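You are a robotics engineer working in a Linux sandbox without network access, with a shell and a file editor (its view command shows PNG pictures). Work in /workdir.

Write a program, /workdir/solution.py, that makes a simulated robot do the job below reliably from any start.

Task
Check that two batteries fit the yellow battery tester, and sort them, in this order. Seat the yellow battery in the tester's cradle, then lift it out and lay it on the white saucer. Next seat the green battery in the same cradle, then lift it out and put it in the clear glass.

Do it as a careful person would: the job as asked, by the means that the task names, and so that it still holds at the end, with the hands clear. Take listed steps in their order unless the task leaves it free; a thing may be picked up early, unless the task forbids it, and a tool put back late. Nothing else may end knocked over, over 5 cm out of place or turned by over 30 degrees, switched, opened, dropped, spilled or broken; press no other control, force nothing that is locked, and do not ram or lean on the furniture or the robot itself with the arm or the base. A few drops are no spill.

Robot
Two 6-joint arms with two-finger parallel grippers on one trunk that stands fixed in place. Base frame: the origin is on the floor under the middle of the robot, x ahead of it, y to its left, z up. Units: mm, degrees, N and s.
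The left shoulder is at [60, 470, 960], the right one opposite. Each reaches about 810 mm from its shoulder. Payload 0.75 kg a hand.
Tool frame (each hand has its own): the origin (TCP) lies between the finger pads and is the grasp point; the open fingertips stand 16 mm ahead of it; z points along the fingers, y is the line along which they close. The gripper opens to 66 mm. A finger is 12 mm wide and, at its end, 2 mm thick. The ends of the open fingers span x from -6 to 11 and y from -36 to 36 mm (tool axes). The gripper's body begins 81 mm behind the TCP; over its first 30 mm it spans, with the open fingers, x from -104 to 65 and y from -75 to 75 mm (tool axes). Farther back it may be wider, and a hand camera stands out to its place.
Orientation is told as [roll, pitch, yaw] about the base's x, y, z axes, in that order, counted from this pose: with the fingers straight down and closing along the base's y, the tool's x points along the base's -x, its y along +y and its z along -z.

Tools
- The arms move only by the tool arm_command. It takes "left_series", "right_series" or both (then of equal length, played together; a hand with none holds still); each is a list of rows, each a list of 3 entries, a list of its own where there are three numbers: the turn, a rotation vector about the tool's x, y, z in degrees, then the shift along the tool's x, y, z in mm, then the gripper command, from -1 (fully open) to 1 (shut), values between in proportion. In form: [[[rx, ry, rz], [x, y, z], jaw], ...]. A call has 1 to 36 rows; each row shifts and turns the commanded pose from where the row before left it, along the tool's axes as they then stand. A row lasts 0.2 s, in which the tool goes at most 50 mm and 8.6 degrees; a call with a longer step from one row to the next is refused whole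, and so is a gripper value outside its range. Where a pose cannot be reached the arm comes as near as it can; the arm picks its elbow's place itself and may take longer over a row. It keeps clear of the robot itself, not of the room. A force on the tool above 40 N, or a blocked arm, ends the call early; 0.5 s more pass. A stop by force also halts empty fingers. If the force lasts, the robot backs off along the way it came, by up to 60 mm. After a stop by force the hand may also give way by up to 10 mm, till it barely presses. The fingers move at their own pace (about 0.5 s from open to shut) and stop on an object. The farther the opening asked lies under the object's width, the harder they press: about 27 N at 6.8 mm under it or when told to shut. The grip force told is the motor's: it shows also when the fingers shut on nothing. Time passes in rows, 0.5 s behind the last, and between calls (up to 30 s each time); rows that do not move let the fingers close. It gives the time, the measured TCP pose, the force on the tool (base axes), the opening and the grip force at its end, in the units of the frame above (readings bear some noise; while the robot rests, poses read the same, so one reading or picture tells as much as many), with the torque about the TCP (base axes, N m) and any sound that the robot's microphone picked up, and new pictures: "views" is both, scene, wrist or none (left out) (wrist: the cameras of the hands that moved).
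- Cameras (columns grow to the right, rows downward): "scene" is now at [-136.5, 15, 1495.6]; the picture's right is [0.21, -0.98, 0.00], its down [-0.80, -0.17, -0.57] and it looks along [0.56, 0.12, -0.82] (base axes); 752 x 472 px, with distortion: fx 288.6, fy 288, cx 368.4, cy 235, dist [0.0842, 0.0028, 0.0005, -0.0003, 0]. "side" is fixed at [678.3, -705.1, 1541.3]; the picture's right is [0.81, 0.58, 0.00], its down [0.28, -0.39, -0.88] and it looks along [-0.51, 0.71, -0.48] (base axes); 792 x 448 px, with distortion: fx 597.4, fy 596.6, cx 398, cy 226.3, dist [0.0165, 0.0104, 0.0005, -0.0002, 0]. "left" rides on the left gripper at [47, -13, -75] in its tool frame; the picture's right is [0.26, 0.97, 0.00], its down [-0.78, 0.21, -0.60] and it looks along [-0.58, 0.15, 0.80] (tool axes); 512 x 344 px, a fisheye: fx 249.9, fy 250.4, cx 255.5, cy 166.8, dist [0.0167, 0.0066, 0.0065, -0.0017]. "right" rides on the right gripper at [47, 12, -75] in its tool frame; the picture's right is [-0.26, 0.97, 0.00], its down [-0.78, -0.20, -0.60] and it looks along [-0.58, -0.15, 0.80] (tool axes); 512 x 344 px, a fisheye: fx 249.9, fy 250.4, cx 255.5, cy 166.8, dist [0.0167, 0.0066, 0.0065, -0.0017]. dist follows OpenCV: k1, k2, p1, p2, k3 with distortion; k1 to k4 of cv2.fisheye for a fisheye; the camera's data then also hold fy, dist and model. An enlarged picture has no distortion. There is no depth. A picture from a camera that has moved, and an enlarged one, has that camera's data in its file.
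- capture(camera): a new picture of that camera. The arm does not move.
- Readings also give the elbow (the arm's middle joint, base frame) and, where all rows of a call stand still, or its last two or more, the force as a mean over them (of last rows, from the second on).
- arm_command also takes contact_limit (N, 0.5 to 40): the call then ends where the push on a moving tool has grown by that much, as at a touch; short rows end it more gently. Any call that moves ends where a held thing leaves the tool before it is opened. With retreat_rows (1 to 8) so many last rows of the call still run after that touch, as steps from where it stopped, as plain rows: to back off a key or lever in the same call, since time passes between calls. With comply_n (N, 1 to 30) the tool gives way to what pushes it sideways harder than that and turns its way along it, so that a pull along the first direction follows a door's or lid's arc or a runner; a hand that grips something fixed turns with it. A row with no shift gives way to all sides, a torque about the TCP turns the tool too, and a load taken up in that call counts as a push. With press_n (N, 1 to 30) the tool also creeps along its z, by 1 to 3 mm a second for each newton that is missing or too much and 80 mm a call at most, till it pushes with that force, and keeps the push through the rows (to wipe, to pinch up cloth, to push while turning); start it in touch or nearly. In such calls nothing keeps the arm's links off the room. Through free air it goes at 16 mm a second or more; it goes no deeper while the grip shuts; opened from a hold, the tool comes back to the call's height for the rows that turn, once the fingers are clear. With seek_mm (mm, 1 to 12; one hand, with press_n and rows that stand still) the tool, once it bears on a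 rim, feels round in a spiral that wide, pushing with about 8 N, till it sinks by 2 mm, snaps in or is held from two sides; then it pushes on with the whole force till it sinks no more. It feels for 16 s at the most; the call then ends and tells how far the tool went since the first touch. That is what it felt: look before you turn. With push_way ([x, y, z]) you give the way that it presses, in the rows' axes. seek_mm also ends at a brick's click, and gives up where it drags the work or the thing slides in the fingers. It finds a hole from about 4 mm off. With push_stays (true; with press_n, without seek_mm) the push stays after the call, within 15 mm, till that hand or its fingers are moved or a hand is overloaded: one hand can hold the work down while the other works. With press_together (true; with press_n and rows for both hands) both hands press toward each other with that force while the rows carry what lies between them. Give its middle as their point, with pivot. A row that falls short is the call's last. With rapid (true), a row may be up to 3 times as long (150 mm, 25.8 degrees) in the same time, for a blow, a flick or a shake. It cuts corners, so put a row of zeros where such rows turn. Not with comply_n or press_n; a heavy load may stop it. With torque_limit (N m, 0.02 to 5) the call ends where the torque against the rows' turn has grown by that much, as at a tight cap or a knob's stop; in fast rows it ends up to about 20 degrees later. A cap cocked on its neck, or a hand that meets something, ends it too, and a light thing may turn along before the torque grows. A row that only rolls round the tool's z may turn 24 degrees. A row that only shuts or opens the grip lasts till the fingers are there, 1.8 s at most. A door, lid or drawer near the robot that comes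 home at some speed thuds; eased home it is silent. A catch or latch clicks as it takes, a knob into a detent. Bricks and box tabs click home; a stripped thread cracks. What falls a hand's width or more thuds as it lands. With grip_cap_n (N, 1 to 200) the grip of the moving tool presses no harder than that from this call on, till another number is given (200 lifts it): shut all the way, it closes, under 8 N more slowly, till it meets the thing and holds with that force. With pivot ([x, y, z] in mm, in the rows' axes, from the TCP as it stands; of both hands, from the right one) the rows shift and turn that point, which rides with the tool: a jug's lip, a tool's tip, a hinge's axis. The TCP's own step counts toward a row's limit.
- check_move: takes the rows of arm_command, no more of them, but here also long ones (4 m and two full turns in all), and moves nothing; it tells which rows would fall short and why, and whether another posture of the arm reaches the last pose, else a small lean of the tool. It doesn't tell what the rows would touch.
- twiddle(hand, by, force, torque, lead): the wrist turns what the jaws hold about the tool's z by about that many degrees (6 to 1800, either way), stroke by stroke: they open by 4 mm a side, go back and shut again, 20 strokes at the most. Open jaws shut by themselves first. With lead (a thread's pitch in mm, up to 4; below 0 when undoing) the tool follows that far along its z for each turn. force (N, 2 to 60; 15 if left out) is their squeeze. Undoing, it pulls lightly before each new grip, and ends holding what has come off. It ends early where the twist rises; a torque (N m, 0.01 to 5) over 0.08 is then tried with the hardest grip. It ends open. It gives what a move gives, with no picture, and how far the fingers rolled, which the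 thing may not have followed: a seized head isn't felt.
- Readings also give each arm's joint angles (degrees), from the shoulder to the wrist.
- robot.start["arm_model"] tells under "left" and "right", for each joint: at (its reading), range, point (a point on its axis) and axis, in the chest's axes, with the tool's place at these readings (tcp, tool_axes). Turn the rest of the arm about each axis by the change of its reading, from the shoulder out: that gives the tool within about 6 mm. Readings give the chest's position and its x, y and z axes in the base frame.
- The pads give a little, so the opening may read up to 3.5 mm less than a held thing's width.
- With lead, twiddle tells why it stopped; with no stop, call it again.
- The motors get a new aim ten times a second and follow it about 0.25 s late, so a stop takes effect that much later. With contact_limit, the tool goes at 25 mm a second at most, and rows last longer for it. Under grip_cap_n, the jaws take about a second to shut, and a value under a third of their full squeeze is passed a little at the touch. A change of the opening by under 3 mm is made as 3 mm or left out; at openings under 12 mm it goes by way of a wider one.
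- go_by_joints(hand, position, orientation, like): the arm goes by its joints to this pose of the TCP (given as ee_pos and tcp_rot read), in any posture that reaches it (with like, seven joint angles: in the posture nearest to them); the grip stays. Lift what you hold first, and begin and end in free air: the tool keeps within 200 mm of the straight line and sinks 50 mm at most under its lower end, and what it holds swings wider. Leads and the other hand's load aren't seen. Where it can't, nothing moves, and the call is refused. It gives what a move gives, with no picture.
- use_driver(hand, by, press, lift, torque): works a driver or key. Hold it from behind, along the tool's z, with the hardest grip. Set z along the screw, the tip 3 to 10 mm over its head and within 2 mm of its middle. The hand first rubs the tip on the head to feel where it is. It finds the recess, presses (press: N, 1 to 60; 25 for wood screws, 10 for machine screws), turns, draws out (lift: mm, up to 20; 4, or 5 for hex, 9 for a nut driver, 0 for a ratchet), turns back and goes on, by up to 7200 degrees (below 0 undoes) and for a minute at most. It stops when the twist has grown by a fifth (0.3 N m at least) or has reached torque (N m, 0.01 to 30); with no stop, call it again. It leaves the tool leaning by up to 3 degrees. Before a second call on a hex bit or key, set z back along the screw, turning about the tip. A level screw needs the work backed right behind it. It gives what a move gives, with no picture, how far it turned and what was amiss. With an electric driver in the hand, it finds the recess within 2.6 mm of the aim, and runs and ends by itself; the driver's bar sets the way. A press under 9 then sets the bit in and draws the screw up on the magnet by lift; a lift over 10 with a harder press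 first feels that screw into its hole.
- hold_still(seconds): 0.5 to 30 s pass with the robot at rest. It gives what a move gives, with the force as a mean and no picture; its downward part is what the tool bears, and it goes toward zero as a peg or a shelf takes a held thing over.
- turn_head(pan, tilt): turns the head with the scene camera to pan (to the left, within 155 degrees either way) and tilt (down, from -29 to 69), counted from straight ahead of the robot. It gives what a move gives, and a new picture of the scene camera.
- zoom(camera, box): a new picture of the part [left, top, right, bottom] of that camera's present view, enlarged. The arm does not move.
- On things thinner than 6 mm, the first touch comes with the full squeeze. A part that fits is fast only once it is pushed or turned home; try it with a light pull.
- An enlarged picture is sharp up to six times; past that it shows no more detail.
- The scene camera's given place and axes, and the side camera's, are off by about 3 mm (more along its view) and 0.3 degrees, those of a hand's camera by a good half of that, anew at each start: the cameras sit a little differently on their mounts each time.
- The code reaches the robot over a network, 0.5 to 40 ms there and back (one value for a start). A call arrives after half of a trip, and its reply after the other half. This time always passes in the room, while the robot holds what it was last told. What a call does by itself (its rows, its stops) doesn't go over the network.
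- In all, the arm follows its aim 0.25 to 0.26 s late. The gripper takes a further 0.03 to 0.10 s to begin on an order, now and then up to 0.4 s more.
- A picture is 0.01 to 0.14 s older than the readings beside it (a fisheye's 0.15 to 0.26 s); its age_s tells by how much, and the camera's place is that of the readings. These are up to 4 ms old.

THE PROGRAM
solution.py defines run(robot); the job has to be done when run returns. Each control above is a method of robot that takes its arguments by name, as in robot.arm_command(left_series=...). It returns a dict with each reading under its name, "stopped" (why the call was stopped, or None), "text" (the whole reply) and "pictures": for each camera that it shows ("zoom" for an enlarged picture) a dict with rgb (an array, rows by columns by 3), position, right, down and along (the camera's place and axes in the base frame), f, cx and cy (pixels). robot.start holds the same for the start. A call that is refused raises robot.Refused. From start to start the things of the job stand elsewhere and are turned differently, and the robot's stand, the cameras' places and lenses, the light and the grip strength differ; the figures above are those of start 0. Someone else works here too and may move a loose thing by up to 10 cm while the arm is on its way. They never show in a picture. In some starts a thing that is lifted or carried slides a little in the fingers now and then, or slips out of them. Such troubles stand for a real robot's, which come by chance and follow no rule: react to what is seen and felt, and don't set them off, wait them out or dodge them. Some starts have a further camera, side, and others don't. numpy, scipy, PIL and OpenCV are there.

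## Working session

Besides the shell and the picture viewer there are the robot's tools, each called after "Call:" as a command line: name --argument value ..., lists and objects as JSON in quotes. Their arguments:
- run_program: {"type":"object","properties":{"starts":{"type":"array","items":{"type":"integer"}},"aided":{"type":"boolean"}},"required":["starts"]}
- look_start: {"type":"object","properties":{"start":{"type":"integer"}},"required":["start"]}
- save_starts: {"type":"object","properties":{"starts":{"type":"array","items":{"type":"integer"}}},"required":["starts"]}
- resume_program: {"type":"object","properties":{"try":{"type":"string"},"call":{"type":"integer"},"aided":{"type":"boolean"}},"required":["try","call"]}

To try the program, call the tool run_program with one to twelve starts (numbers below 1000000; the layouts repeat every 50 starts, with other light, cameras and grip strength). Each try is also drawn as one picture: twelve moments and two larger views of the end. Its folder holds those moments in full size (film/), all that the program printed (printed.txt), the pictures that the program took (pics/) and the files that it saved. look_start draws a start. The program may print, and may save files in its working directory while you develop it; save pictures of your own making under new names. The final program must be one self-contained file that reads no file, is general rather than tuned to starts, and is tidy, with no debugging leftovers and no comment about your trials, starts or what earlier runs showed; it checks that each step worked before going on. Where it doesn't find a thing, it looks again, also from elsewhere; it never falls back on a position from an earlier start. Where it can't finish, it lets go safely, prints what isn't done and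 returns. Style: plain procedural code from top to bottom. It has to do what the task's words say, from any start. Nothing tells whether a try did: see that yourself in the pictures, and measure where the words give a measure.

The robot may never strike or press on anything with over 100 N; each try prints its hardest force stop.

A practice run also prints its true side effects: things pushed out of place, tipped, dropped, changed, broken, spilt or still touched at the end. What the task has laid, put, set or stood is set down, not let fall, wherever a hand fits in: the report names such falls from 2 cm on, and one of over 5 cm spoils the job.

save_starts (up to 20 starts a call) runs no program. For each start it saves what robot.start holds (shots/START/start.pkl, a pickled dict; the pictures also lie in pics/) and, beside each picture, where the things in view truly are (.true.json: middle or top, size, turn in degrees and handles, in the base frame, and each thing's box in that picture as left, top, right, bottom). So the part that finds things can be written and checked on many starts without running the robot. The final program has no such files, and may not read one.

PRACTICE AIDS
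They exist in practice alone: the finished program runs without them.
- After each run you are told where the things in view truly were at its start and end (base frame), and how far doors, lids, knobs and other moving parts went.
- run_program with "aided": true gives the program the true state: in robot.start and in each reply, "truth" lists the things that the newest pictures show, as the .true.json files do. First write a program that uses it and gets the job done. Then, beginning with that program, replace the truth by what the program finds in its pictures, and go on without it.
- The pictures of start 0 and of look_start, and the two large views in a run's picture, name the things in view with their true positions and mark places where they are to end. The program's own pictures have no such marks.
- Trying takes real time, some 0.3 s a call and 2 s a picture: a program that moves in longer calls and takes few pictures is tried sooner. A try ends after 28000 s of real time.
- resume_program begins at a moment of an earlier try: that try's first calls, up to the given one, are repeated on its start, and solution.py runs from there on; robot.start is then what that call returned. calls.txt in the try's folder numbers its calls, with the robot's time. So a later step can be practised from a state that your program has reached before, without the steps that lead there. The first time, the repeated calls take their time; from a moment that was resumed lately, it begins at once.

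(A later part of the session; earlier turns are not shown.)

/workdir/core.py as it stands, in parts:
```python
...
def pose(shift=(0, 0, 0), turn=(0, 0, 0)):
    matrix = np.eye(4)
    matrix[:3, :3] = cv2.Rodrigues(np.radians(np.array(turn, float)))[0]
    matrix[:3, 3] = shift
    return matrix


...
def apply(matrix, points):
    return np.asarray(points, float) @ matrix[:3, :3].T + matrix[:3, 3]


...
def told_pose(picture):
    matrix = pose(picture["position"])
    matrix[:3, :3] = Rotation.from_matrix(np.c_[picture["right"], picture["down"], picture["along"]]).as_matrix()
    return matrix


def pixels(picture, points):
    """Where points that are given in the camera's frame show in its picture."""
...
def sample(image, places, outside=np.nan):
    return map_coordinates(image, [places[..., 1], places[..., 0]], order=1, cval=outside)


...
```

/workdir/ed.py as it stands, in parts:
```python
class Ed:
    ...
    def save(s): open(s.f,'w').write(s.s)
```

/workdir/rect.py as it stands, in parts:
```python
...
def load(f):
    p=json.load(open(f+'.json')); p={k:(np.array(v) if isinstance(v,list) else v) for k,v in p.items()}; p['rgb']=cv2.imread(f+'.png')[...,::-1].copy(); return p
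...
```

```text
start 45: the program ran to its end; ended at 164 s after 128 calls; force stops 0; side effects: none; picture: runs/021_start45/film.png
truly, at the start (base frame, mm): rechargeable battery middle [306.0, -70.0, 887.0], turned -99.0 degrees; battery tester cradle top [402.0, 100.0, 898.0], turned 0.0 degrees; saucer middle [425.0, -120.0, 889.0], turned 63.0 degrees; rechargeable battery middle [302.0, 110.0, 887.0], turned 8.0 degrees; water glass middle [336.0, 327.0, 926.0], turned -3.0 degrees; battery test button middle [442.0, 100.0, 900.0], slid to -0.0 (shut 0.0, open 2.0); battery tester middle [440.0, 100.0, 893.0], turned -90.0 degrees; encoder enter key middle [454.0, 393.0, 917.0], slid to -0.0 (shut 0.0, open 2.0); returned key card middle [328.0, 410.0, 880.0], turned -98.0 degrees; encoder nine key middle [477.0, 393.0, 917.0], slid to -0.0 (shut 0.0, open 2.0); encoder zero key middle [454.0, 418.0, 917.0], slid to -0.0 (shut 0.0, open 2.0); encoder six key middle [500.0, 393.0, 917.0], slid to -0.0 (shut 0.0, open 2.0); encoder eight key middle [477.0, 418.0, 917.0], slid to -0.0 (shut 0.0, open 2.0); encoder clear key middle [454.0, 443.0, 917.0], slid to -0.0 (shut 0.0, open 2.0); encoder three key middle [523.0, 393.0, 917.0], slid to -0.0 (shut 0.0, open 2.0); encoder five key middle [500.0, 418.0, 917.0], slid to -0.0 (shut 0.0, open 2.0)
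truly, at the end (base frame, mm): rechargeable battery middle [419.0, -111.0, 892.0], turned -149.0 degrees; battery tester cradle top [398.0, 100.0, 898.0], turned 1.0 degrees; saucer middle [425.0, -120.0, 889.0], turned 63.0 degrees; rechargeable battery middle [334.0, 328.0, 898.0], turned 61.0 degrees; water glass middle [336.0, 327.0, 926.0], turned -4.0 degrees; returned key card middle [328.0, 410.0, 880.0], turned -98.0 degrees; encoder enter key middle [454.0, 393.0, 917.0], slid to -0.0 (shut 0.0, open 2.0); encoder zero key middle [454.0, 418.0, 917.0], slid to -0.0 (shut 0.0, open 2.0); encoder clear key middle [454.0, 443.0, 917.0], slid to -0.0 (shut 0.0, open 2.0); encoder nine key middle [477.0, 393.0, 917.0], slid to -0.0 (shut 0.0, open 2.0); encoder eight key middle [477.0, 418.0, 917.0], slid to -0.0 (shut 0.0, open 2.0); encoder seven key middle [477.0, 443.0, 917.0], slid to -0.0 (shut 0.0, open 2.0); encoder six key middle [500.0, 393.0, 917.0], slid to -0.0 (shut 0.0, open 2.0); encoder five key middle [500.0, 418.0, 917.0], slid to -0.0 (shut 0.0, open 2.0); encoder four key middle [500.0, 443.0, 917.0], slid to -0.0 (shut 0.0, open 2.0); blank key card middle [338.0, 520.0, 880.0], turned -85.0 degrees
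truly, parts that move: battery test button slides from 0 (shut) to 2 (open) mm: -0 at the start, -0 to -0 on the way, -0 at the end; encoder enter key slides from 0 (shut) to 2 (open) mm: -0 at the start, -0 to -0 on the way, -0 at the end; encoder nine key slides from 0 (shut) to 2 (open) mm: -0 at the start, -0 to -0 on the way, -0 at the end; encoder zero key slides from 0 (shut) to 2 (open) mm: -0 at the start, -0 to -0 on the way, -0 at the end; encoder six key slides from 0 (shut) to 2 (open) mm: -0 at the start, -0 to -0 on the way, -0 at the end; encoder eight key slides from 0 (shut) to 2 (open) mm: -0 at the start, -0 to -0 on the way, -0 at the end; encoder clear key slides from 0 (shut) to 2 (open) mm: -0 at the start, -0 to -0 on the way, -0 at the end; encoder three key slides from 0 (shut) to 2 (open) mm: -0 at the start, -0 to -0 on the way, -0 at the end
Done: both batteries fit the tester; the yellow one is on the saucer and the green one in the glass.

start 46: the program ran to its end; ended at 150 s after 129 calls; force stops 0; side effects: none; picture: runs/021_start46/film.png
truly, at the start (base frame, mm): rechargeable battery middle [268.0, 28.0, 887.0], turned -49.0 degrees; battery tester cradle top [352.0, 150.0, 898.0], turned 0.0 degrees; saucer middle [425.0, -55.0, 889.0], turned -75.0 degrees; rechargeable battery middle [260.0, 169.0, 887.0], turned 135.0 degrees; water glass middle [328.0, 312.0, 926.0], turned 137.0 degrees; encoder enter key middle [404.0, 443.0, 917.0], slid to -0.0 (shut 0.0, open 2.0); encoder nine key middle [427.0, 443.0, 917.0], slid to -0.0 (shut 0.0, open 2.0); encoder zero key middle [404.0, 468.0, 917.0], slid to -0.0 (shut 0.0, open 2.0); returned key card middle [278.0, 460.0, 880.0], turned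 -98.0 degrees; battery test button middle [392.0, 150.0, 900.0], slid to -0.0 (shut 0.0, open 2.0); encoder six key middle [450.0, 443.0, 917.0], slid to -0.0 (shut 0.0, open 2.0); encoder eight key middle [427.0, 468.0, 917.0], slid to -0.0 (shut 0.0, open 2.0); encoder clear key middle [404.0, 493.0, 917.0], slid to -0.0 (shut 0.0, open 2.0); battery tester middle [390.0, 150.0, 893.0], turned -90.0 degrees; encoder five key middle [450.0, 468.0, 917.0], slid to -0.0 (shut 0.0, open 2.0); encoder three key middle [473.0, 443.0, 917.0], slid to -0.0 (shut 0.0, open 2.0)
truly, at the end (base frame, mm): rechargeable battery middle [422.0, -51.0, 892.0], turned -141.0 degrees; battery tester cradle top [354.0, 150.0, 898.0], turned -1.0 degrees; saucer middle [424.0, -54.0, 889.0], turned -75.0 degrees; rechargeable battery middle [330.0, 313.0, 898.0], turned 116.0 degrees; water glass middle [329.0, 312.0, 926.0], turned 135.0 degrees; encoder enter key middle [404.0, 443.0, 917.0], slid to -0.0 (shut 0.0, open 2.0); encoder nine key middle [427.0, 443.0, 917.0], slid to -0.0 (shut 0.0, open 2.0); encoder zero key middle [404.0, 468.0, 917.0], slid to -0.0 (shut 0.0, open 2.0); encoder eight key middle [427.0, 468.0, 917.0], slid to -0.0 (shut 0.0, open 2.0); encoder six key middle [450.0, 443.0, 917.0], slid to -0.0 (shut 0.0, open 2.0); encoder clear key middle [404.0, 493.0, 917.0], slid to -0.0 (shut 0.0, open 2.0); returned key card middle [278.0, 460.0, 880.0], turned -98.0 degrees; encoder five key middle [450.0, 468.0, 917.0], slid to -0.0 (shut 0.0, open 2.0); encoder seven key middle [427.0, 493.0, 917.0], slid to -0.0 (shut 0.0, open 2.0); encoder three key middle [473.0, 443.0, 917.0], slid to -0.0 (shut 0.0, open 2.0); encoder four key middle [450.0, 493.0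, 917.0], slid to -0.0 (shut 0.0, open 2.0)
truly, parts that move: encoder enter key slides from 0 (shut) to 2 (open) mm: -0 at the start, -0 to -0 on the way, -0 at the end; encoder nine key slides from 0 (shut) to 2 (open) mm: -0 at the start, -0 to -0 on the way, -0 at the end; encoder zero key slides from 0 (shut) to 2 (open) mm: -0 at the start, -0 to -0 on the way, -0 at the end; battery test button slides from 0 (shut) to 2 (open) mm: -0 at the start, -0 to -0 on the way, -0 at the end; encoder six key slides from 0 (shut) to 2 (open) mm: -0 at the start, -0 to -0 on the way, -0 at the end; encoder eight key slides from 0 (shut) to 2 (open) mm: -0 at the start, -0 to -0 on the way, -0 at the end; encoder clear key slides from 0 (shut) to 2 (open) mm: -0 at the start, -0 to -0 on the way, -0 at the end; encoder five key slides from 0 (shut) to 2 (open) mm: -0 at the start, -0 to -0 on the way, -0 at the end
Trying again: the yellow battery was not where it had been seen
Done: both batteries fit the tester; the yellow one is on the saucer and the green one in the glass.

start 47: the program ran to its end; ended at 170 s after 148 calls; force stops 0; side effects: none; picture: runs/021_start47/film.png
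truly, at the start (base frame, mm): rechargeable battery middle [317.0, 84.0, 887.0], turned -17.0 degrees; battery tester cradle top [402.0, 100.0, 898.0], turned 0.0 degrees; saucer middle [341.0, -116.0, 889.0], turned 175.0 degrees; rechargeable battery middle [387.0, 183.0, 887.0], turned -40.0 degrees; water glass middle [478.0, 209.0, 926.0], turned -163.0 degrees; battery test button middle [442.0, 100.0, 900.0], slid to -0.0 (shut 0.0, open 2.0); battery tester middle [440.0, 100.0, 893.0], turned -90.0 degrees; encoder enter key middle [454.0, 393.0, 917.0], slid to -0.0 (shut 0.0, open 2.0); returned key card middle [328.0, 410.0, 880.0], turned -98.0 degrees; encoder nine key middle [477.0, 393.0, 917.0], slid to -0.0 (shut 0.0, open 2.0); encoder zero key middle [454.0, 418.0, 917.0], slid to -0.0 (shut 0.0, open 2.0); encoder six key middle [500.0, 393.0, 917.0], slid to -0.0 (shut 0.0, open 2.0); encoder eight key middle [477.0, 418.0, 917.0], slid to -0.0 (shut 0.0, open 2.0); encoder clear key middle [454.0, 443.0, 917.0], slid to -0.0 (shut 0.0, open 2.0); encoder five key middle [500.0, 418.0, 917.0], slid to -0.0 (shut 0.0, open 2.0); encoder three key middle [523.0, 393.0, 917.0], slid to -0.0 (shut 0.0, open 2.0)
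truly, at the end (base frame, mm): rechargeable battery middle [341.0, -120.0, 892.0], turned 20.0 degrees; battery tester cradle top [398.0, 99.0, 898.0], turned 0.0 degrees; saucer middle [341.0, -116.0, 889.0], turned 175.0 degrees; rechargeable battery middle [480.0, 208.0, 899.0], turned -106.0 degrees; water glass middle [478.0, 209.0, 926.0], turned -162.0 degrees; returned key card middle [328.0, 410.0, 880.0], turned -98.0 degrees; encoder enter key middle [454.0, 393.0, 917.0], slid to -0.0 (shut 0.0, open 2.0); encoder zero key middle [454.0, 418.0, 917.0], slid to -0.0 (shut 0.0, open 2.0); encoder clear key middle [454.0, 443.0, 917.0], slid to -0.0 (shut 0.0, open 2.0); encoder nine key middle [477.0, 393.0, 917.0], slid to -0.0 (shut 0.0, open 2.0); encoder eight key middle [477.0, 418.0, 917.0], slid to -0.0 (shut 0.0, open 2.0); encoder seven key middle [477.0, 443.0, 917.0], slid to -0.0 (shut 0.0, open 2.0); encoder six key middle [500.0, 393.0, 917.0], slid to -0.0 (shut 0.0, open 2.0); encoder five key middle [500.0, 418.0, 917.0], slid to -0.0 (shut 0.0, open 2.0); encoder four key middle [500.0, 443.0, 917.0], slid to -0.0 (shut 0.0, open 2.0); encoder three key middle [523.0, 393.0, 917.0], slid to -0.0 (shut 0.0, open 2.0)
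truly, parts that move: battery test button slides from 0 (shut) to 2 (open) mm: -0 at the start, -0 to -0 on the way, -0 at the end; encoder enter key slides from 0 (shut) to 2 (open) mm: -0 at the start, -0 to -0 on the way, -0 at the end; encoder nine key slides from 0 (shut) to 2 (open) mm: -0 at the start, -0 to -0 on the way, -0 at the end; encoder zero key slides from 0 (shut) to 2 (open) mm: -0 at the start, -0 to -0 on the way, -0 at the end; encoder six key slides from 0 (shut) to 2 (open) mm: -0 at the start, -0 to -0 on the way, -0 at the end; encoder eight key slides from 0 (shut) to 2 (open) mm: -0 at the start, -0 to -0 on the way, -0 at the end; encoder clear key slides from 0 (shut) to 2 (open) mm: -0 at the start, -0 to -0 on the way, -0 at the end; encoder five key slides from 0 (shut) to 2 (open) mm: -0 at the start, -0 to -0 on the way, -0 at the end
Trying again: the yellow battery was not where it had been seen
Done: both batteries fit the tester; the yellow one is on the saucer and the green one in the glass.

start 48: the program ran to its end; ended at 152 s after 126 calls; force stops 0; side effects: none; picture: runs/021_start48/film.png
truly, at the start (base frame, mm): rechargeable battery middle [275.0, 105.0, 887.0], turned -59.0 degrees; battery tester cradle top [352.0, 150.0, 898.0], turned 0.0 degrees; saucer middle [296.0, -26.0, 889.0], turned 83.0 degrees; rechargeable battery middle [233.0, 253.0, 887.0], turned 44.0 degrees; water glass middle [387.0, 325.0, 926.0], turned -128.0 degrees; encoder enter key middle [404.0, 443.0, 917.0], slid to -0.0 (shut 0.0, open 2.0); encoder nine key middle [427.0, 443.0, 917.0], slid to -0.0 (shut 0.0, open 2.0); encoder zero key middle [404.0, 468.0, 917.0], slid to -0.0 (shut 0.0,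 open 2.0); battery test button middle [392.0, 150.0, 900.0], slid to -0.0 (shut 0.0, open 2.0); encoder six key middle [450.0, 443.0, 917.0], slid to -0.0 (shut 0.0, open 2.0); returned key card middle [278.0, 460.0, 880.0], turned -98.0 degrees; encoder eight key middle [427.0, 468.0, 917.0], slid to -0.0 (shut 0.0, open 2.0); battery tester middle [390.0, 150.0, 893.0], turned -90.0 degrees; encoder clear key middle [404.0, 493.0, 917.0], slid to -0.0 (shut 0.0, open 2.0); encoder three key middle [473.0, 443.0, 917.0], slid to -0.0 (shut 0.0, open 2.0); encoder five key middle [450.0, 468.0, 917.0], slid to -0.0 (shut 0.0, open 2.0)
truly, at the end (base frame, mm): rechargeable battery middle [296.0, -24.0, 892.0], turned -161.0 degrees; battery tester cradle top [349.0, 150.0, 898.0], turned 0.0 degrees; saucer middle [296.0, -26.0, 889.0], turned 84.0 degrees; rechargeable battery middle [388.0, 326.0, 898.0], turned 128.0 degrees; water glass middle [387.0, 325.0, 926.0], turned -129.0 degrees; encoder enter key middle [404.0, 443.0, 917.0], slid to -0.0 (shut 0.0, open 2.0); encoder nine key middle [427.0, 443.0, 917.0], slid to -0.0 (shut 0.0, open 2.0); encoder zero key middle [404.0, 468.0, 917.0], slid to -0.0 (shut 0.0, open 2.0); encoder eight key middle [427.0, 468.0, 917.0], slid to -0.0 (shut 0.0, open 2.0); encoder six key middle [450.0, 443.0, 917.0], slid to -0.0 (shut 0.0, open 2.0); encoder clear key middle [404.0, 493.0, 917.0], slid to -0.0 (shut 0.0, open 2.0); returned key card middle [278.0, 460.0, 880.0], turned -98.0 degrees; encoder five key middle [450.0, 468.0, 917.0], slid to -0.0 (shut 0.0, open 2.0); encoder seven key middle [427.0, 493.0, 917.0], slid to -0.0 (shut 0.0, open 2.0); encoder three key middle [473.0, 443.0, 917.0], slid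 to -0.0 (shut 0.0, open 2.0); encoder four key middle [450.0, 493.0, 917.0], slid to -0.0 (shut 0.0, open 2.0)
truly, parts that move: encoder enter key slides from 0 (shut) to 2 (open) mm: -0 at the start, -0 to -0 on the way, -0 at the end; encoder nine key slides from 0 (shut) to 2 (open) mm: -0 at the start, -0 to -0 on the way, -0 at the end; encoder zero key slides from 0 (shut) to 2 (open) mm: -0 at the start, -0 to -0 on the way, -0 at the end; battery test button slides from 0 (shut) to 2 (open) mm: -0 at the start, -0 to -0 on the way, -0 at the end; encoder six key slides from 0 (shut) to 2 (open) mm: -0 at the start, -0 to -0 on the way, -0 at the end; encoder eight key slides from 0 (shut) to 2 (open) mm: -0 at the start, -0 to -0 on the way, -0 at the end; encoder clear key slides from 0 (shut) to 2 (open) mm: -0 at the start, -0 to -0 on the way, -0 at the end; encoder three key slides from 0 (shut) to 2 (open) mm: -0 at the start, -0 to -0 on the way, -0 at the end
Done: both batteries fit the tester; the yellow one is on the saucer and the green one in the glass.

start 49: the program ran to its end; ended at 164 s after 126 calls; force stops 0; side effects: none; picture: runs/021_start49/film.png
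truly, at the start (base frame, mm): rechargeable battery middle [455.0, 125.0, 887.0], turned 161.0 degrees; battery tester cradle top [402.0, 200.0, 898.0], turned 0.0 degrees; saucer middle [391.0, -32.0, 889.0], turned -159.0 degrees; rechargeable battery middle [302.0, 327.0, 887.0], turned 11.0 degrees; water glass middle [471.0, 335.0, 926.0], turned -68.0 degrees; encoder enter key middle [454.0, 493.0, 917.0], slid to -0.0 (shut 0.0, open 2.0); encoder nine key middle [477.0, 493.0, 917.0], slid to -0.0 (shut 0.0, open 2.0); encoder zero key middle [454.0, 518.0, 917.0], slid to -0.0 (shut 0.0, open 2.0); returned key card middle [328.0, 510.0, 880.0], turned -98.0 degrees; encoder eight key middle [477.0, 518.0, 917.0], slid to -0.0 (shut 0.0, open 2.0); encoder six key middle [500.0, 493.0, 917.0], slid to -0.0 (shut 0.0, open 2.0); encoder clear key middle [454.0, 543.0, 917.0], slid to -0.0 (shut 0.0, open 2.0); battery test button middle [442.0, 200.0, 900.0], slid to -0.0 (shut 0.0, open 2.0); battery tester middle [440.0, 200.0, 893.0], turned -90.0 degrees; encoder five key middle [500.0, 518.0, 917.0], slid to -0.0 (shut 0.0, open 2.0); encoder seven key middle [477.0, 543.0, 917.0], slid to -0.0 (shut 0.0, open 2.0)
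truly, at the end (base frame, mm): rechargeable battery middle [389.0, -30.0, 892.0], turned 31.0 degrees; battery tester cradle top [407.0, 200.0, 898.0], turned 1.0 degrees; saucer middle [391.0, -32.0, 889.0], turned -159.0 degrees; rechargeable battery middle [471.0, 336.0, 901.0], turned 116.0 degrees; water glass middle [471.0, 335.0, 926.0], turned -69.0 degrees; encoder enter key middle [454.0, 493.0, 917.0], slid to -0.0 (shut 0.0, open 2.0); returned key card middle [328.0, 510.0, 880.0], turned -98.0 degrees; encoder nine key middle [477.0, 493.0, 917.0], slid to -0.0 (shut 0.0, open 2.0); encoder zero key middle [454.0, 518.0, 917.0], slid to -0.0 (shut 0.0, open 2.0); battery test button middle [447.0, 201.0, 900.0], slid to -0.0 (shut 0.0, open 2.0); battery tester middle [445.0, 201.0, 893.0], turned -89.0 degrees; encoder eight key middle [477.0, 518.0, 917.0], slid to -0.0 (shut 0.0, open 2.0); encoder six key middle [500.0, 493.0, 917.0], slid to -0.0 (shut 0.0, open 2.0); encoder clear key middle [454.0, 543.0, 917.0], slid to -0.0 (shut 0.0, open 2.0); encoder five key middle [500.0, 518.0, 917.0], slid to -0.0 (shut 0.0, open 2.0); encoder seven key middle [477.0, 543.0, 917.0], slid to -0.0 (shut 0.0, open 2.0)
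truly, parts that move: encoder enter key slides from 0 (shut) to 2 (open) mm: -0 at the start, -0 to -0 on the way, -0 at the end; encoder nine key slides from 0 (shut) to 2 (open) mm: -0 at the start, -0 to -0 on the way, -0 at the end; encoder zero key slides from 0 (shut) to 2 (open) mm: -0 at the start, -0 to -0 on the way, -0 at the end; encoder eight key slides from 0 (shut) to 2 (open) mm: -0 at the start, -0 to -0 on the way, -0 at the end; encoder six key slides from 0 (shut) to 2 (open) mm: -0 at the start, -0 to -0 on the way, -0 at the end; encoder clear key slides from 0 (shut) to 2 (open) mm: -0 at the start, -0 to -0 on the way, -0 at the end; battery test button slides from 0 (shut) to 2 (open) mm: -0 at the start, -0 to -0 on the way, -0 at the end; encoder five key slides from 0 (shut) to 2 (open) mm: -0 at the start, -0 to -0 on the way, -0 at the end
Done: both batteries fit the tester; the yellow one is on the saucer and the green one in the glass.
```

Call:
look_start --start 39

```text
clock: 0.0
left_ee_pos: [260.1, 129.6, 1158.1]
left_tcp_rot: [0.7, 0.3, 0.1]
left_wrist_force: [0.6, 0.6, -1.0]
left_wrist_torque: [-0.04, -0.03, 0.01]
left_finger_gap: 66.0
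left_finger_force: 0.1
left_joint angles: [59.6, 12.2, 0.0, 54.9, 0.0, 113.8, 59.6]
left_elbow: [122.0, 365.1, 1240.8]
right_ee_pos: [274.6, -95.2, 1158.1]
right_tcp_rot: [-0.6, 0.3, 0.0]
right_wrist_force: [-0.3, -0.5, 0.2]
right_wrist_torque: [-0.01, -0.03, 0.01]
right_finger_gap: 66.0
right_finger_force: 0.1
right_joint angles: [60.2, 22.9, 0.0, 38.3, 0.0, 119.5, 60.2]
right_elbow: [144.9, -321.1, 1213.1]
chest position: [-0.1, -0.1, 960.2]
chest axes: [[1.0, 0.0, 0.0], [0.0, 1.0, 0.0], [0.0, 0.0, 1.0]]
head pan, tilt: [15.2, 38.1]
pictures: runs/022_start39/pics/000_scene.png, runs/022_start39/pics/000_right.png, runs/022_start39/pics/000_left.png, runs/022_start39/pics/000_side.png
```

View /workdir/runs/021_start39/film.png

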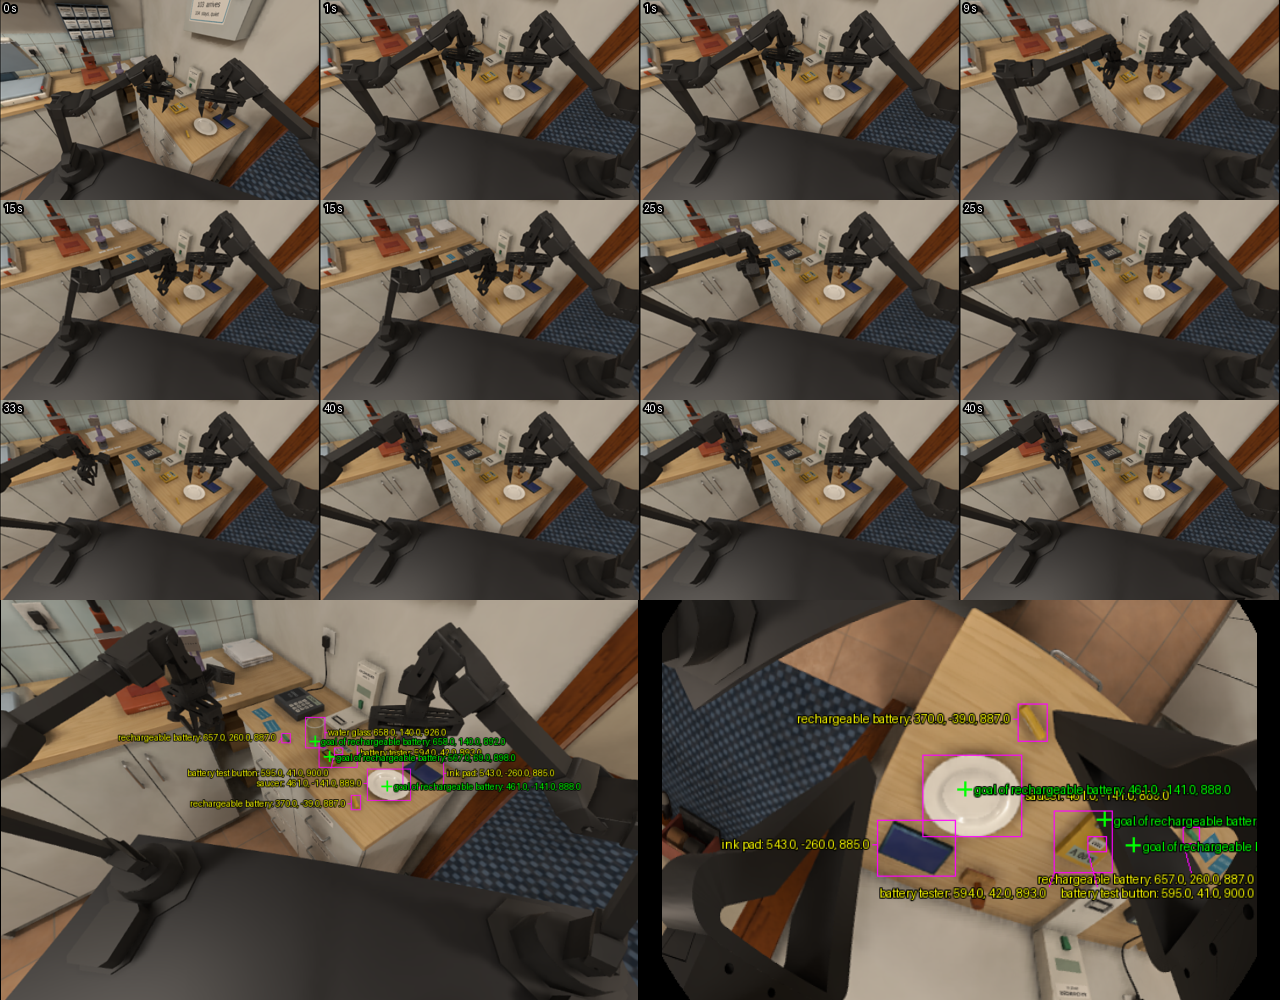

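View /workdir/runs/021_start43/film.png

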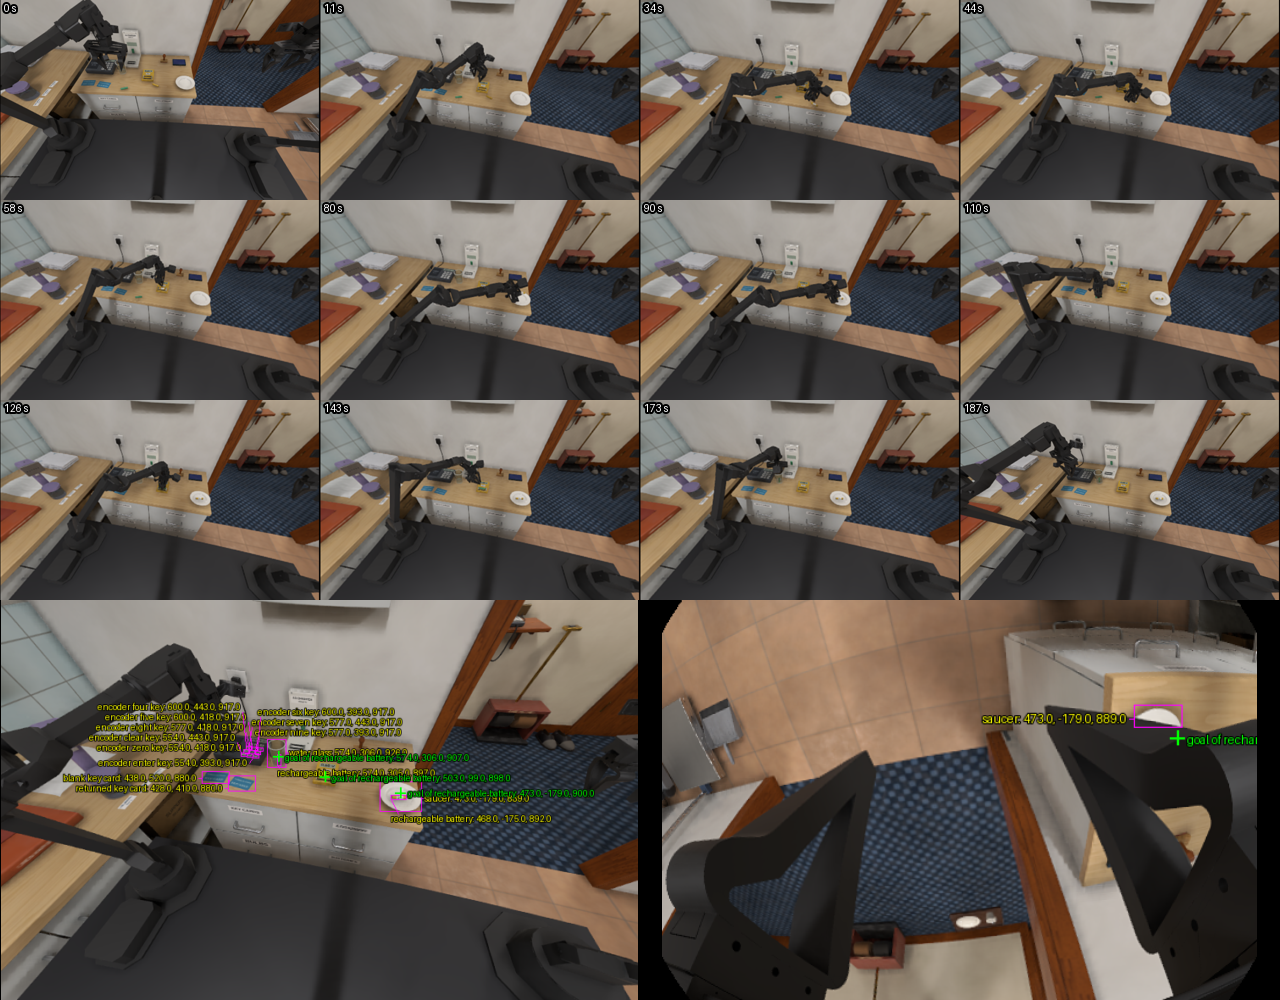

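Call:
save_starts --starts '[39,43]'

```text
shots/39: start.pkl, pics/000_scene.true.json, pics/000_right.true.json, pics/000_left.true.json, pics/000_side.true.json
shots/43: start.pkl, pics/000_scene.true.json, pics/000_right.true.json, pics/000_left.true.json, pics/000_side.true.json
```

```bash
cd /workdir && cp core.py core_021.py && cat fake.py fake2.py lg.py ov.py rep.py && grep -n 'SEARCH_AREA\|counter_middle\|LOOKOUTS\|"left"\|"right"\|arctan2' core.py | cut -c1-150
```

```text
# ---- belief corruption
_rng=None;_faked=set()
def _fake(fn,which):
    f=globals()[fn]
    def g(world,hand,name,*a):
        global _rng
        if _rng is None: _rng=np.random.default_rng(int(abs(world.frames['glass'][0,3])*1000))
        thing=which or name
        if (fn,name) not in _faked and (which or name[0]=='g'):
            _faked.add((fn,name))
            for _ in range(100):
                a_=_rng.uniform(0,6.28); d=_rng.uniform(15,100)*np.array([np.cos(a_),np.sin(a_),0])
                new=pose(d)@world.frames[thing]@pose(turn=(0,0,_rng.uniform(-40,40)))
                if distances(world,new[None,:3,3]*(1,1,0)+(0,0,COUNTER+80),[thing])[0]>50: break
            print('FAKE',thing,d); world.frames[thing]=new
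        return f(world,hand,name,*a)
    globals()[fn]=g
_fake('pick',None);_fake('seat','tester');_fake('lay_on_saucer','saucer');_fake('put_in_glass','glass')

# ---- exercise the right hand: re-lay once, then lay aside once
_n=[0]
_los=lay_on_saucer
def lay_on_saucer(world,hand,name):
    _n[0]+=1
    if _n[0]==3: return
    _los(world,hand,name)
    if _n[0]<3: world.dropped.add(name)
import pickle,time,sys,functools
from core import *
import core
np.set_printoptions(precision=2,suppress=True,linewidth=200)
@functools.lru_cache(2)
def LL(run): return pickle.load(open(run+'/log.pkl','rb'))
def W(run,i):
    import copy
    e=LL(run)[i]
    w=SimpleNamespace(**copy.deepcopy({'just_seen':set(),**e['world']})); w.lenses=e['lenses']; w.robot=None
    return w,e
import sys,pickle,functools
from core import *
from mont import mont
@functools.cache
def LL(r): return pickle.load(open(f'runs/{r}/log.pkl','rb'))
ims=[]
size=int(sys.argv[2])
for a in sys.argv[3:]:
    if '_' in a: r=a; continue
    e=LL(r)[int(a)];im=e['picture']['rgb'].copy()
    U=drawn_outline(e['picture'],e['view'],e['name'],e['gap'])[1]
    for u in U[::2]:cv2.circle(im,tuple(np.round(u).astype(int)),1,(0,0,255) if e['ok'] else (255,0,0),-1)
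    if im.shape[1]>512:
        x=int(np.clip(U[:,0].mean()-256,0,im.shape[1]-512));im=im[:,x:x+512].copy()
    im=cv2.resize(im,None,fx=size/512,fy=size/512,interpolation=cv2.INTER_AREA)
    cv2.putText(im,r[9:]+':'+a,(5,20),0,.6,(255,255,255),2);ims.append(im)
mont(ims,int(sys.argv[1]),'v/a.png')
import re,glob,sys,numpy as np
for r in sys.argv[1:]:
  for f in sorted(glob.glob(f'runs/{r}_*/log.txt'),key=lambda f:int(re.search(r'start(\d+)',f)[1])):
    o=[];last=None;cur='';fm=0
    for l in open(f):
        if l.startswith('>> '):
            k=l.split()[1]
            if k in('pick','seat','lay_on_saucer','put_in_glass'): cur=k
            if k=='recover': o.append('REC')
        m=re.match(r'\s+go \[.*?\] miss \[(.*?)\].* F (\d+)',l)
        if m: last=np.array(m[1].split(),float); fm=max(fm,int(m[2]))
        m=re.match(r'\s+gap 0 -> ([\d.]+)',l)
        if m: o.append('P(%.1f,%.0f)'%(np.hypot(*last[:2]),last[2])+('' if 12<float(m[1])<13.5 else 'g'+m[1]))
        m=re.search(r'RELEASE.* low ([\d.]+)',l)
        if m: o.append({'seat':'S','lay_on_saucer':'L','put_in_glass':'G'}[cur]+'(%.1f,h%.0f)'%(np.hypot(*last[:2]),float(m[1])-{'seat':898,'lay_on_saucer':885,'put_in_glass':892}[cur]))
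    t=open(f).read()
    print(f[14:-8],' '.join(o),'F',fm,'search',t.count('>> search'),'hf',len(re.findall(r'left \w+( battery)? FAIL',t)))
16:HANDS = ("left", "right")
24:SEARCH_AREA = ((160, 620), (-340, 560))
26:LOOKOUTS = ((310, 110, 200, -90), (310, 30, 140, -100), (330, 300, 190, -150), (310, 420, 170, -70))
183:    matrix[:3, :3] = Rotation.from_matrix(np.c_[picture["right"], picture["down"], picture["along"]]).as_matrix()
337:    waist = np.degrees(np.arctan2(outward[1], outward[0])) * np.sign(axes[0, 2])
340:    joints[5] = np.degrees(np.arctan2(turn[1, 0], turn[0, 0])) * np.sign(axes[5] @ (moved @ arm.tool)[:3, 2])
520:    way = np.r_[np.mean(SEARCH_AREA, axis=1), COUNTER] - world.lenses["scene"]["position"]
521:    pan, tilt = np.degrees([np.arctan2(way[1], way[0]), np.arctan2(-way[2], norm(way[:2]))])
546:    x, y = np.meshgrid(np.arange(*SEARCH_AREA[0]), np.arange(*SEARCH_AREA[1]), indexing="ij")
590:        area = box_corners(*zip(*SEARCH_AREA, (COUNTER, COUNTER + GLASS_HEIGHT)))
611:    x, y, height, heading = lookout if hand == "left" else np.multiply(lookout, (1, -1, 1, -1))
617:    for lookout in (None, *LOOKOUTS):
655:def counter_middle(world):
657:    return world.frames["tester"][0, 3] if "tester" in world.frames else np.mean(SEARCH_AREA[0])
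675:    overreach = max(0, placed[:, 0].max() - counter_middle(world) - 170)
814:    ahead = (here[0, 3] + target[0, 3]) / 2 - counter_middle(world)
837:    target = pose(arm.shoulder, (0, 0, -25 if hand == "left" else 10)) @ pose((280, 0, 170)) @ FINGERS_DOWN
848:    heading = np.degrees(np.arctan2(axis[1], axis[0]))
939:    heading = np.degrees(np.arctan2(lying[1, 0], lying[0, 0]))
1022:        places = [np.array([counter_middle(world) - short, y, COUNTER]) for short in (70, 110) for y in range(-60, 260, 20)]
1024:        place = max((place for place in places if max(distance_from(world, side, place) for side in (hand, "left")) < 560),
1094:    stand_back(world, "right")
1108:        heading = np.degrees(np.arctan2(outward[1], outward[0]))
1135:            fetched = persist(world, fetch, "right", name, place)
1136:            if not withdraw(world, "right") or not (fetched or on_saucer(world, name)):
1157:        go_to_lookout(world, hand, LOOKOUTS[0])
1189:    world, hand = new_world(robot), "left"
```

```bash
cd /workdir && cat > top.py <<'E'
import pickle,glob
from core import *
from PIL import Image
s=pickle.load(open('shots/43/start.pkl','rb'))
p=s['pictures']['scene']
T=pose((502,100,880))
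x,y=np.meshgrid(np.arange(400,-301,-1),np.arange(650,-551,-1),indexing='ij')
P=apply(inv(told_pose(p))@T,np.c_[x.ravel(),y.ravel(),0*x.ravel()])
u=pixels(p,P)
im=np.stack([sample(p['rgb'][...,c].astype(float),u,0).reshape(x.shape) for c in range(3)],-1).astype(np.uint8).copy()
for v in range(-300,401,100): cv2.line(im,(0,400-v),(1200,400-v),(255,0,0),1); cv2.putText(im,str(v),(2,398-v),0,.5,(255,255,255),1)
for v in range(-500,651,100): cv2.line(im,(650-v,0),(650-v,700),(255,0,0),1); cv2.putText(im,str(v),(652-v,14),0,.5,(255,255,255),1)
Image.fromarray(im).save('v/a.png')
for f in sorted(glob.glob('shots/*/start.pkl'),key=lambda f:int(f.split('/')[1])):
    s=pickle.load(open(f,'rb')); print(f.split('/')[1],np.round(s['left_ee_pos']).astype(int),np.round(s['right_ee_pos']).astype(int),end=' | ')
E
python top.py
```

```text
0 [ 296  197 1159] [ 300 -470 1157] | 1 [ 262  327 1189] [ 300 -470 1157] | 2 [ 295  297 1160] [ 300 -470 1158] | 3 [ 317  274 1159] [ 300 -470 1157] | 4 [ 259  330 1200] [ 300 -470 1157] | 5 [ 308  437 1160] [ 300 -470 1158] | 6 [ 282  310 1187] [ 300 -470 1157] | 7 [ 258  330 1192] [ 300 -470 1158] | 8 [ 266  324 1192] [ 300 -470 1158] | 9 [ 290  203 1158] [ 280  -77 1157] | 10 [ 277  315 1183] [ 300 -471 1157] | 11 [ 314  278 1159] [ 300 -470 1158] | 12 [ 308  321 1159] [ 300 -470 1158] | 13 [ 288  304 1160] [ 300 -471 1158] | 14 [ 306  368 1160] [ 300 -470 1158] | 15 [ 286  306 1179] [ 300 -470 1158] | 16 [ 281  217 1158] [ 300 -470 1158] | 17 [ 286  375 1181] [ 300 -470 1158] | 18 [ 332  349 1160] [ 300 -470 1158] | 19 [ 333  414 1160] [ 300 -470 1157] | 20 [ 309  438 1160] [ 300 -470 1157] | 21 [ 256  137 1159] [ 300 -470 1157] | 22 [ 299  293 1159] [ 300 -469 1158] | 23 [ 336  439 1160] [ 300 -471 1158] | 24 [ 341  486 1159] [ 300 -470 1158] |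 25 [ 346  381 1159] [ 300 -469 1158] | 26 [ 302  290 1184] [ 300 -470 1157] | 27 [ 303  185 1159] [ 300 -470 1158] | 28 [ 289  303 1180] [ 300 -470 1158] | 29 [ 309  284 1159] [ 300 -470 1158] | 30 [ 311  280 1159] [ 301 -470 1158] | 31 [ 313  278 1180] [ 300 -471 1158] | 32 [ 304  289 1160] [ 300 -470 1158] | 33 [ 303  185 1158] [ 272 -102 1158] | 34 [ 282  215 1158] [ 300 -470 1158] | 35 [ 314  374 1160] [ 301 -470 1157] | 36 [ 300  293 1159] [ 300 -470 1158] | 37 [ 334  361 1160] [ 300 -469 1157] | 39 [ 260  130 1158] [ 275  -95 1158] | 43 [ 280  218 1159] [ 300 -470 1158] | 
```

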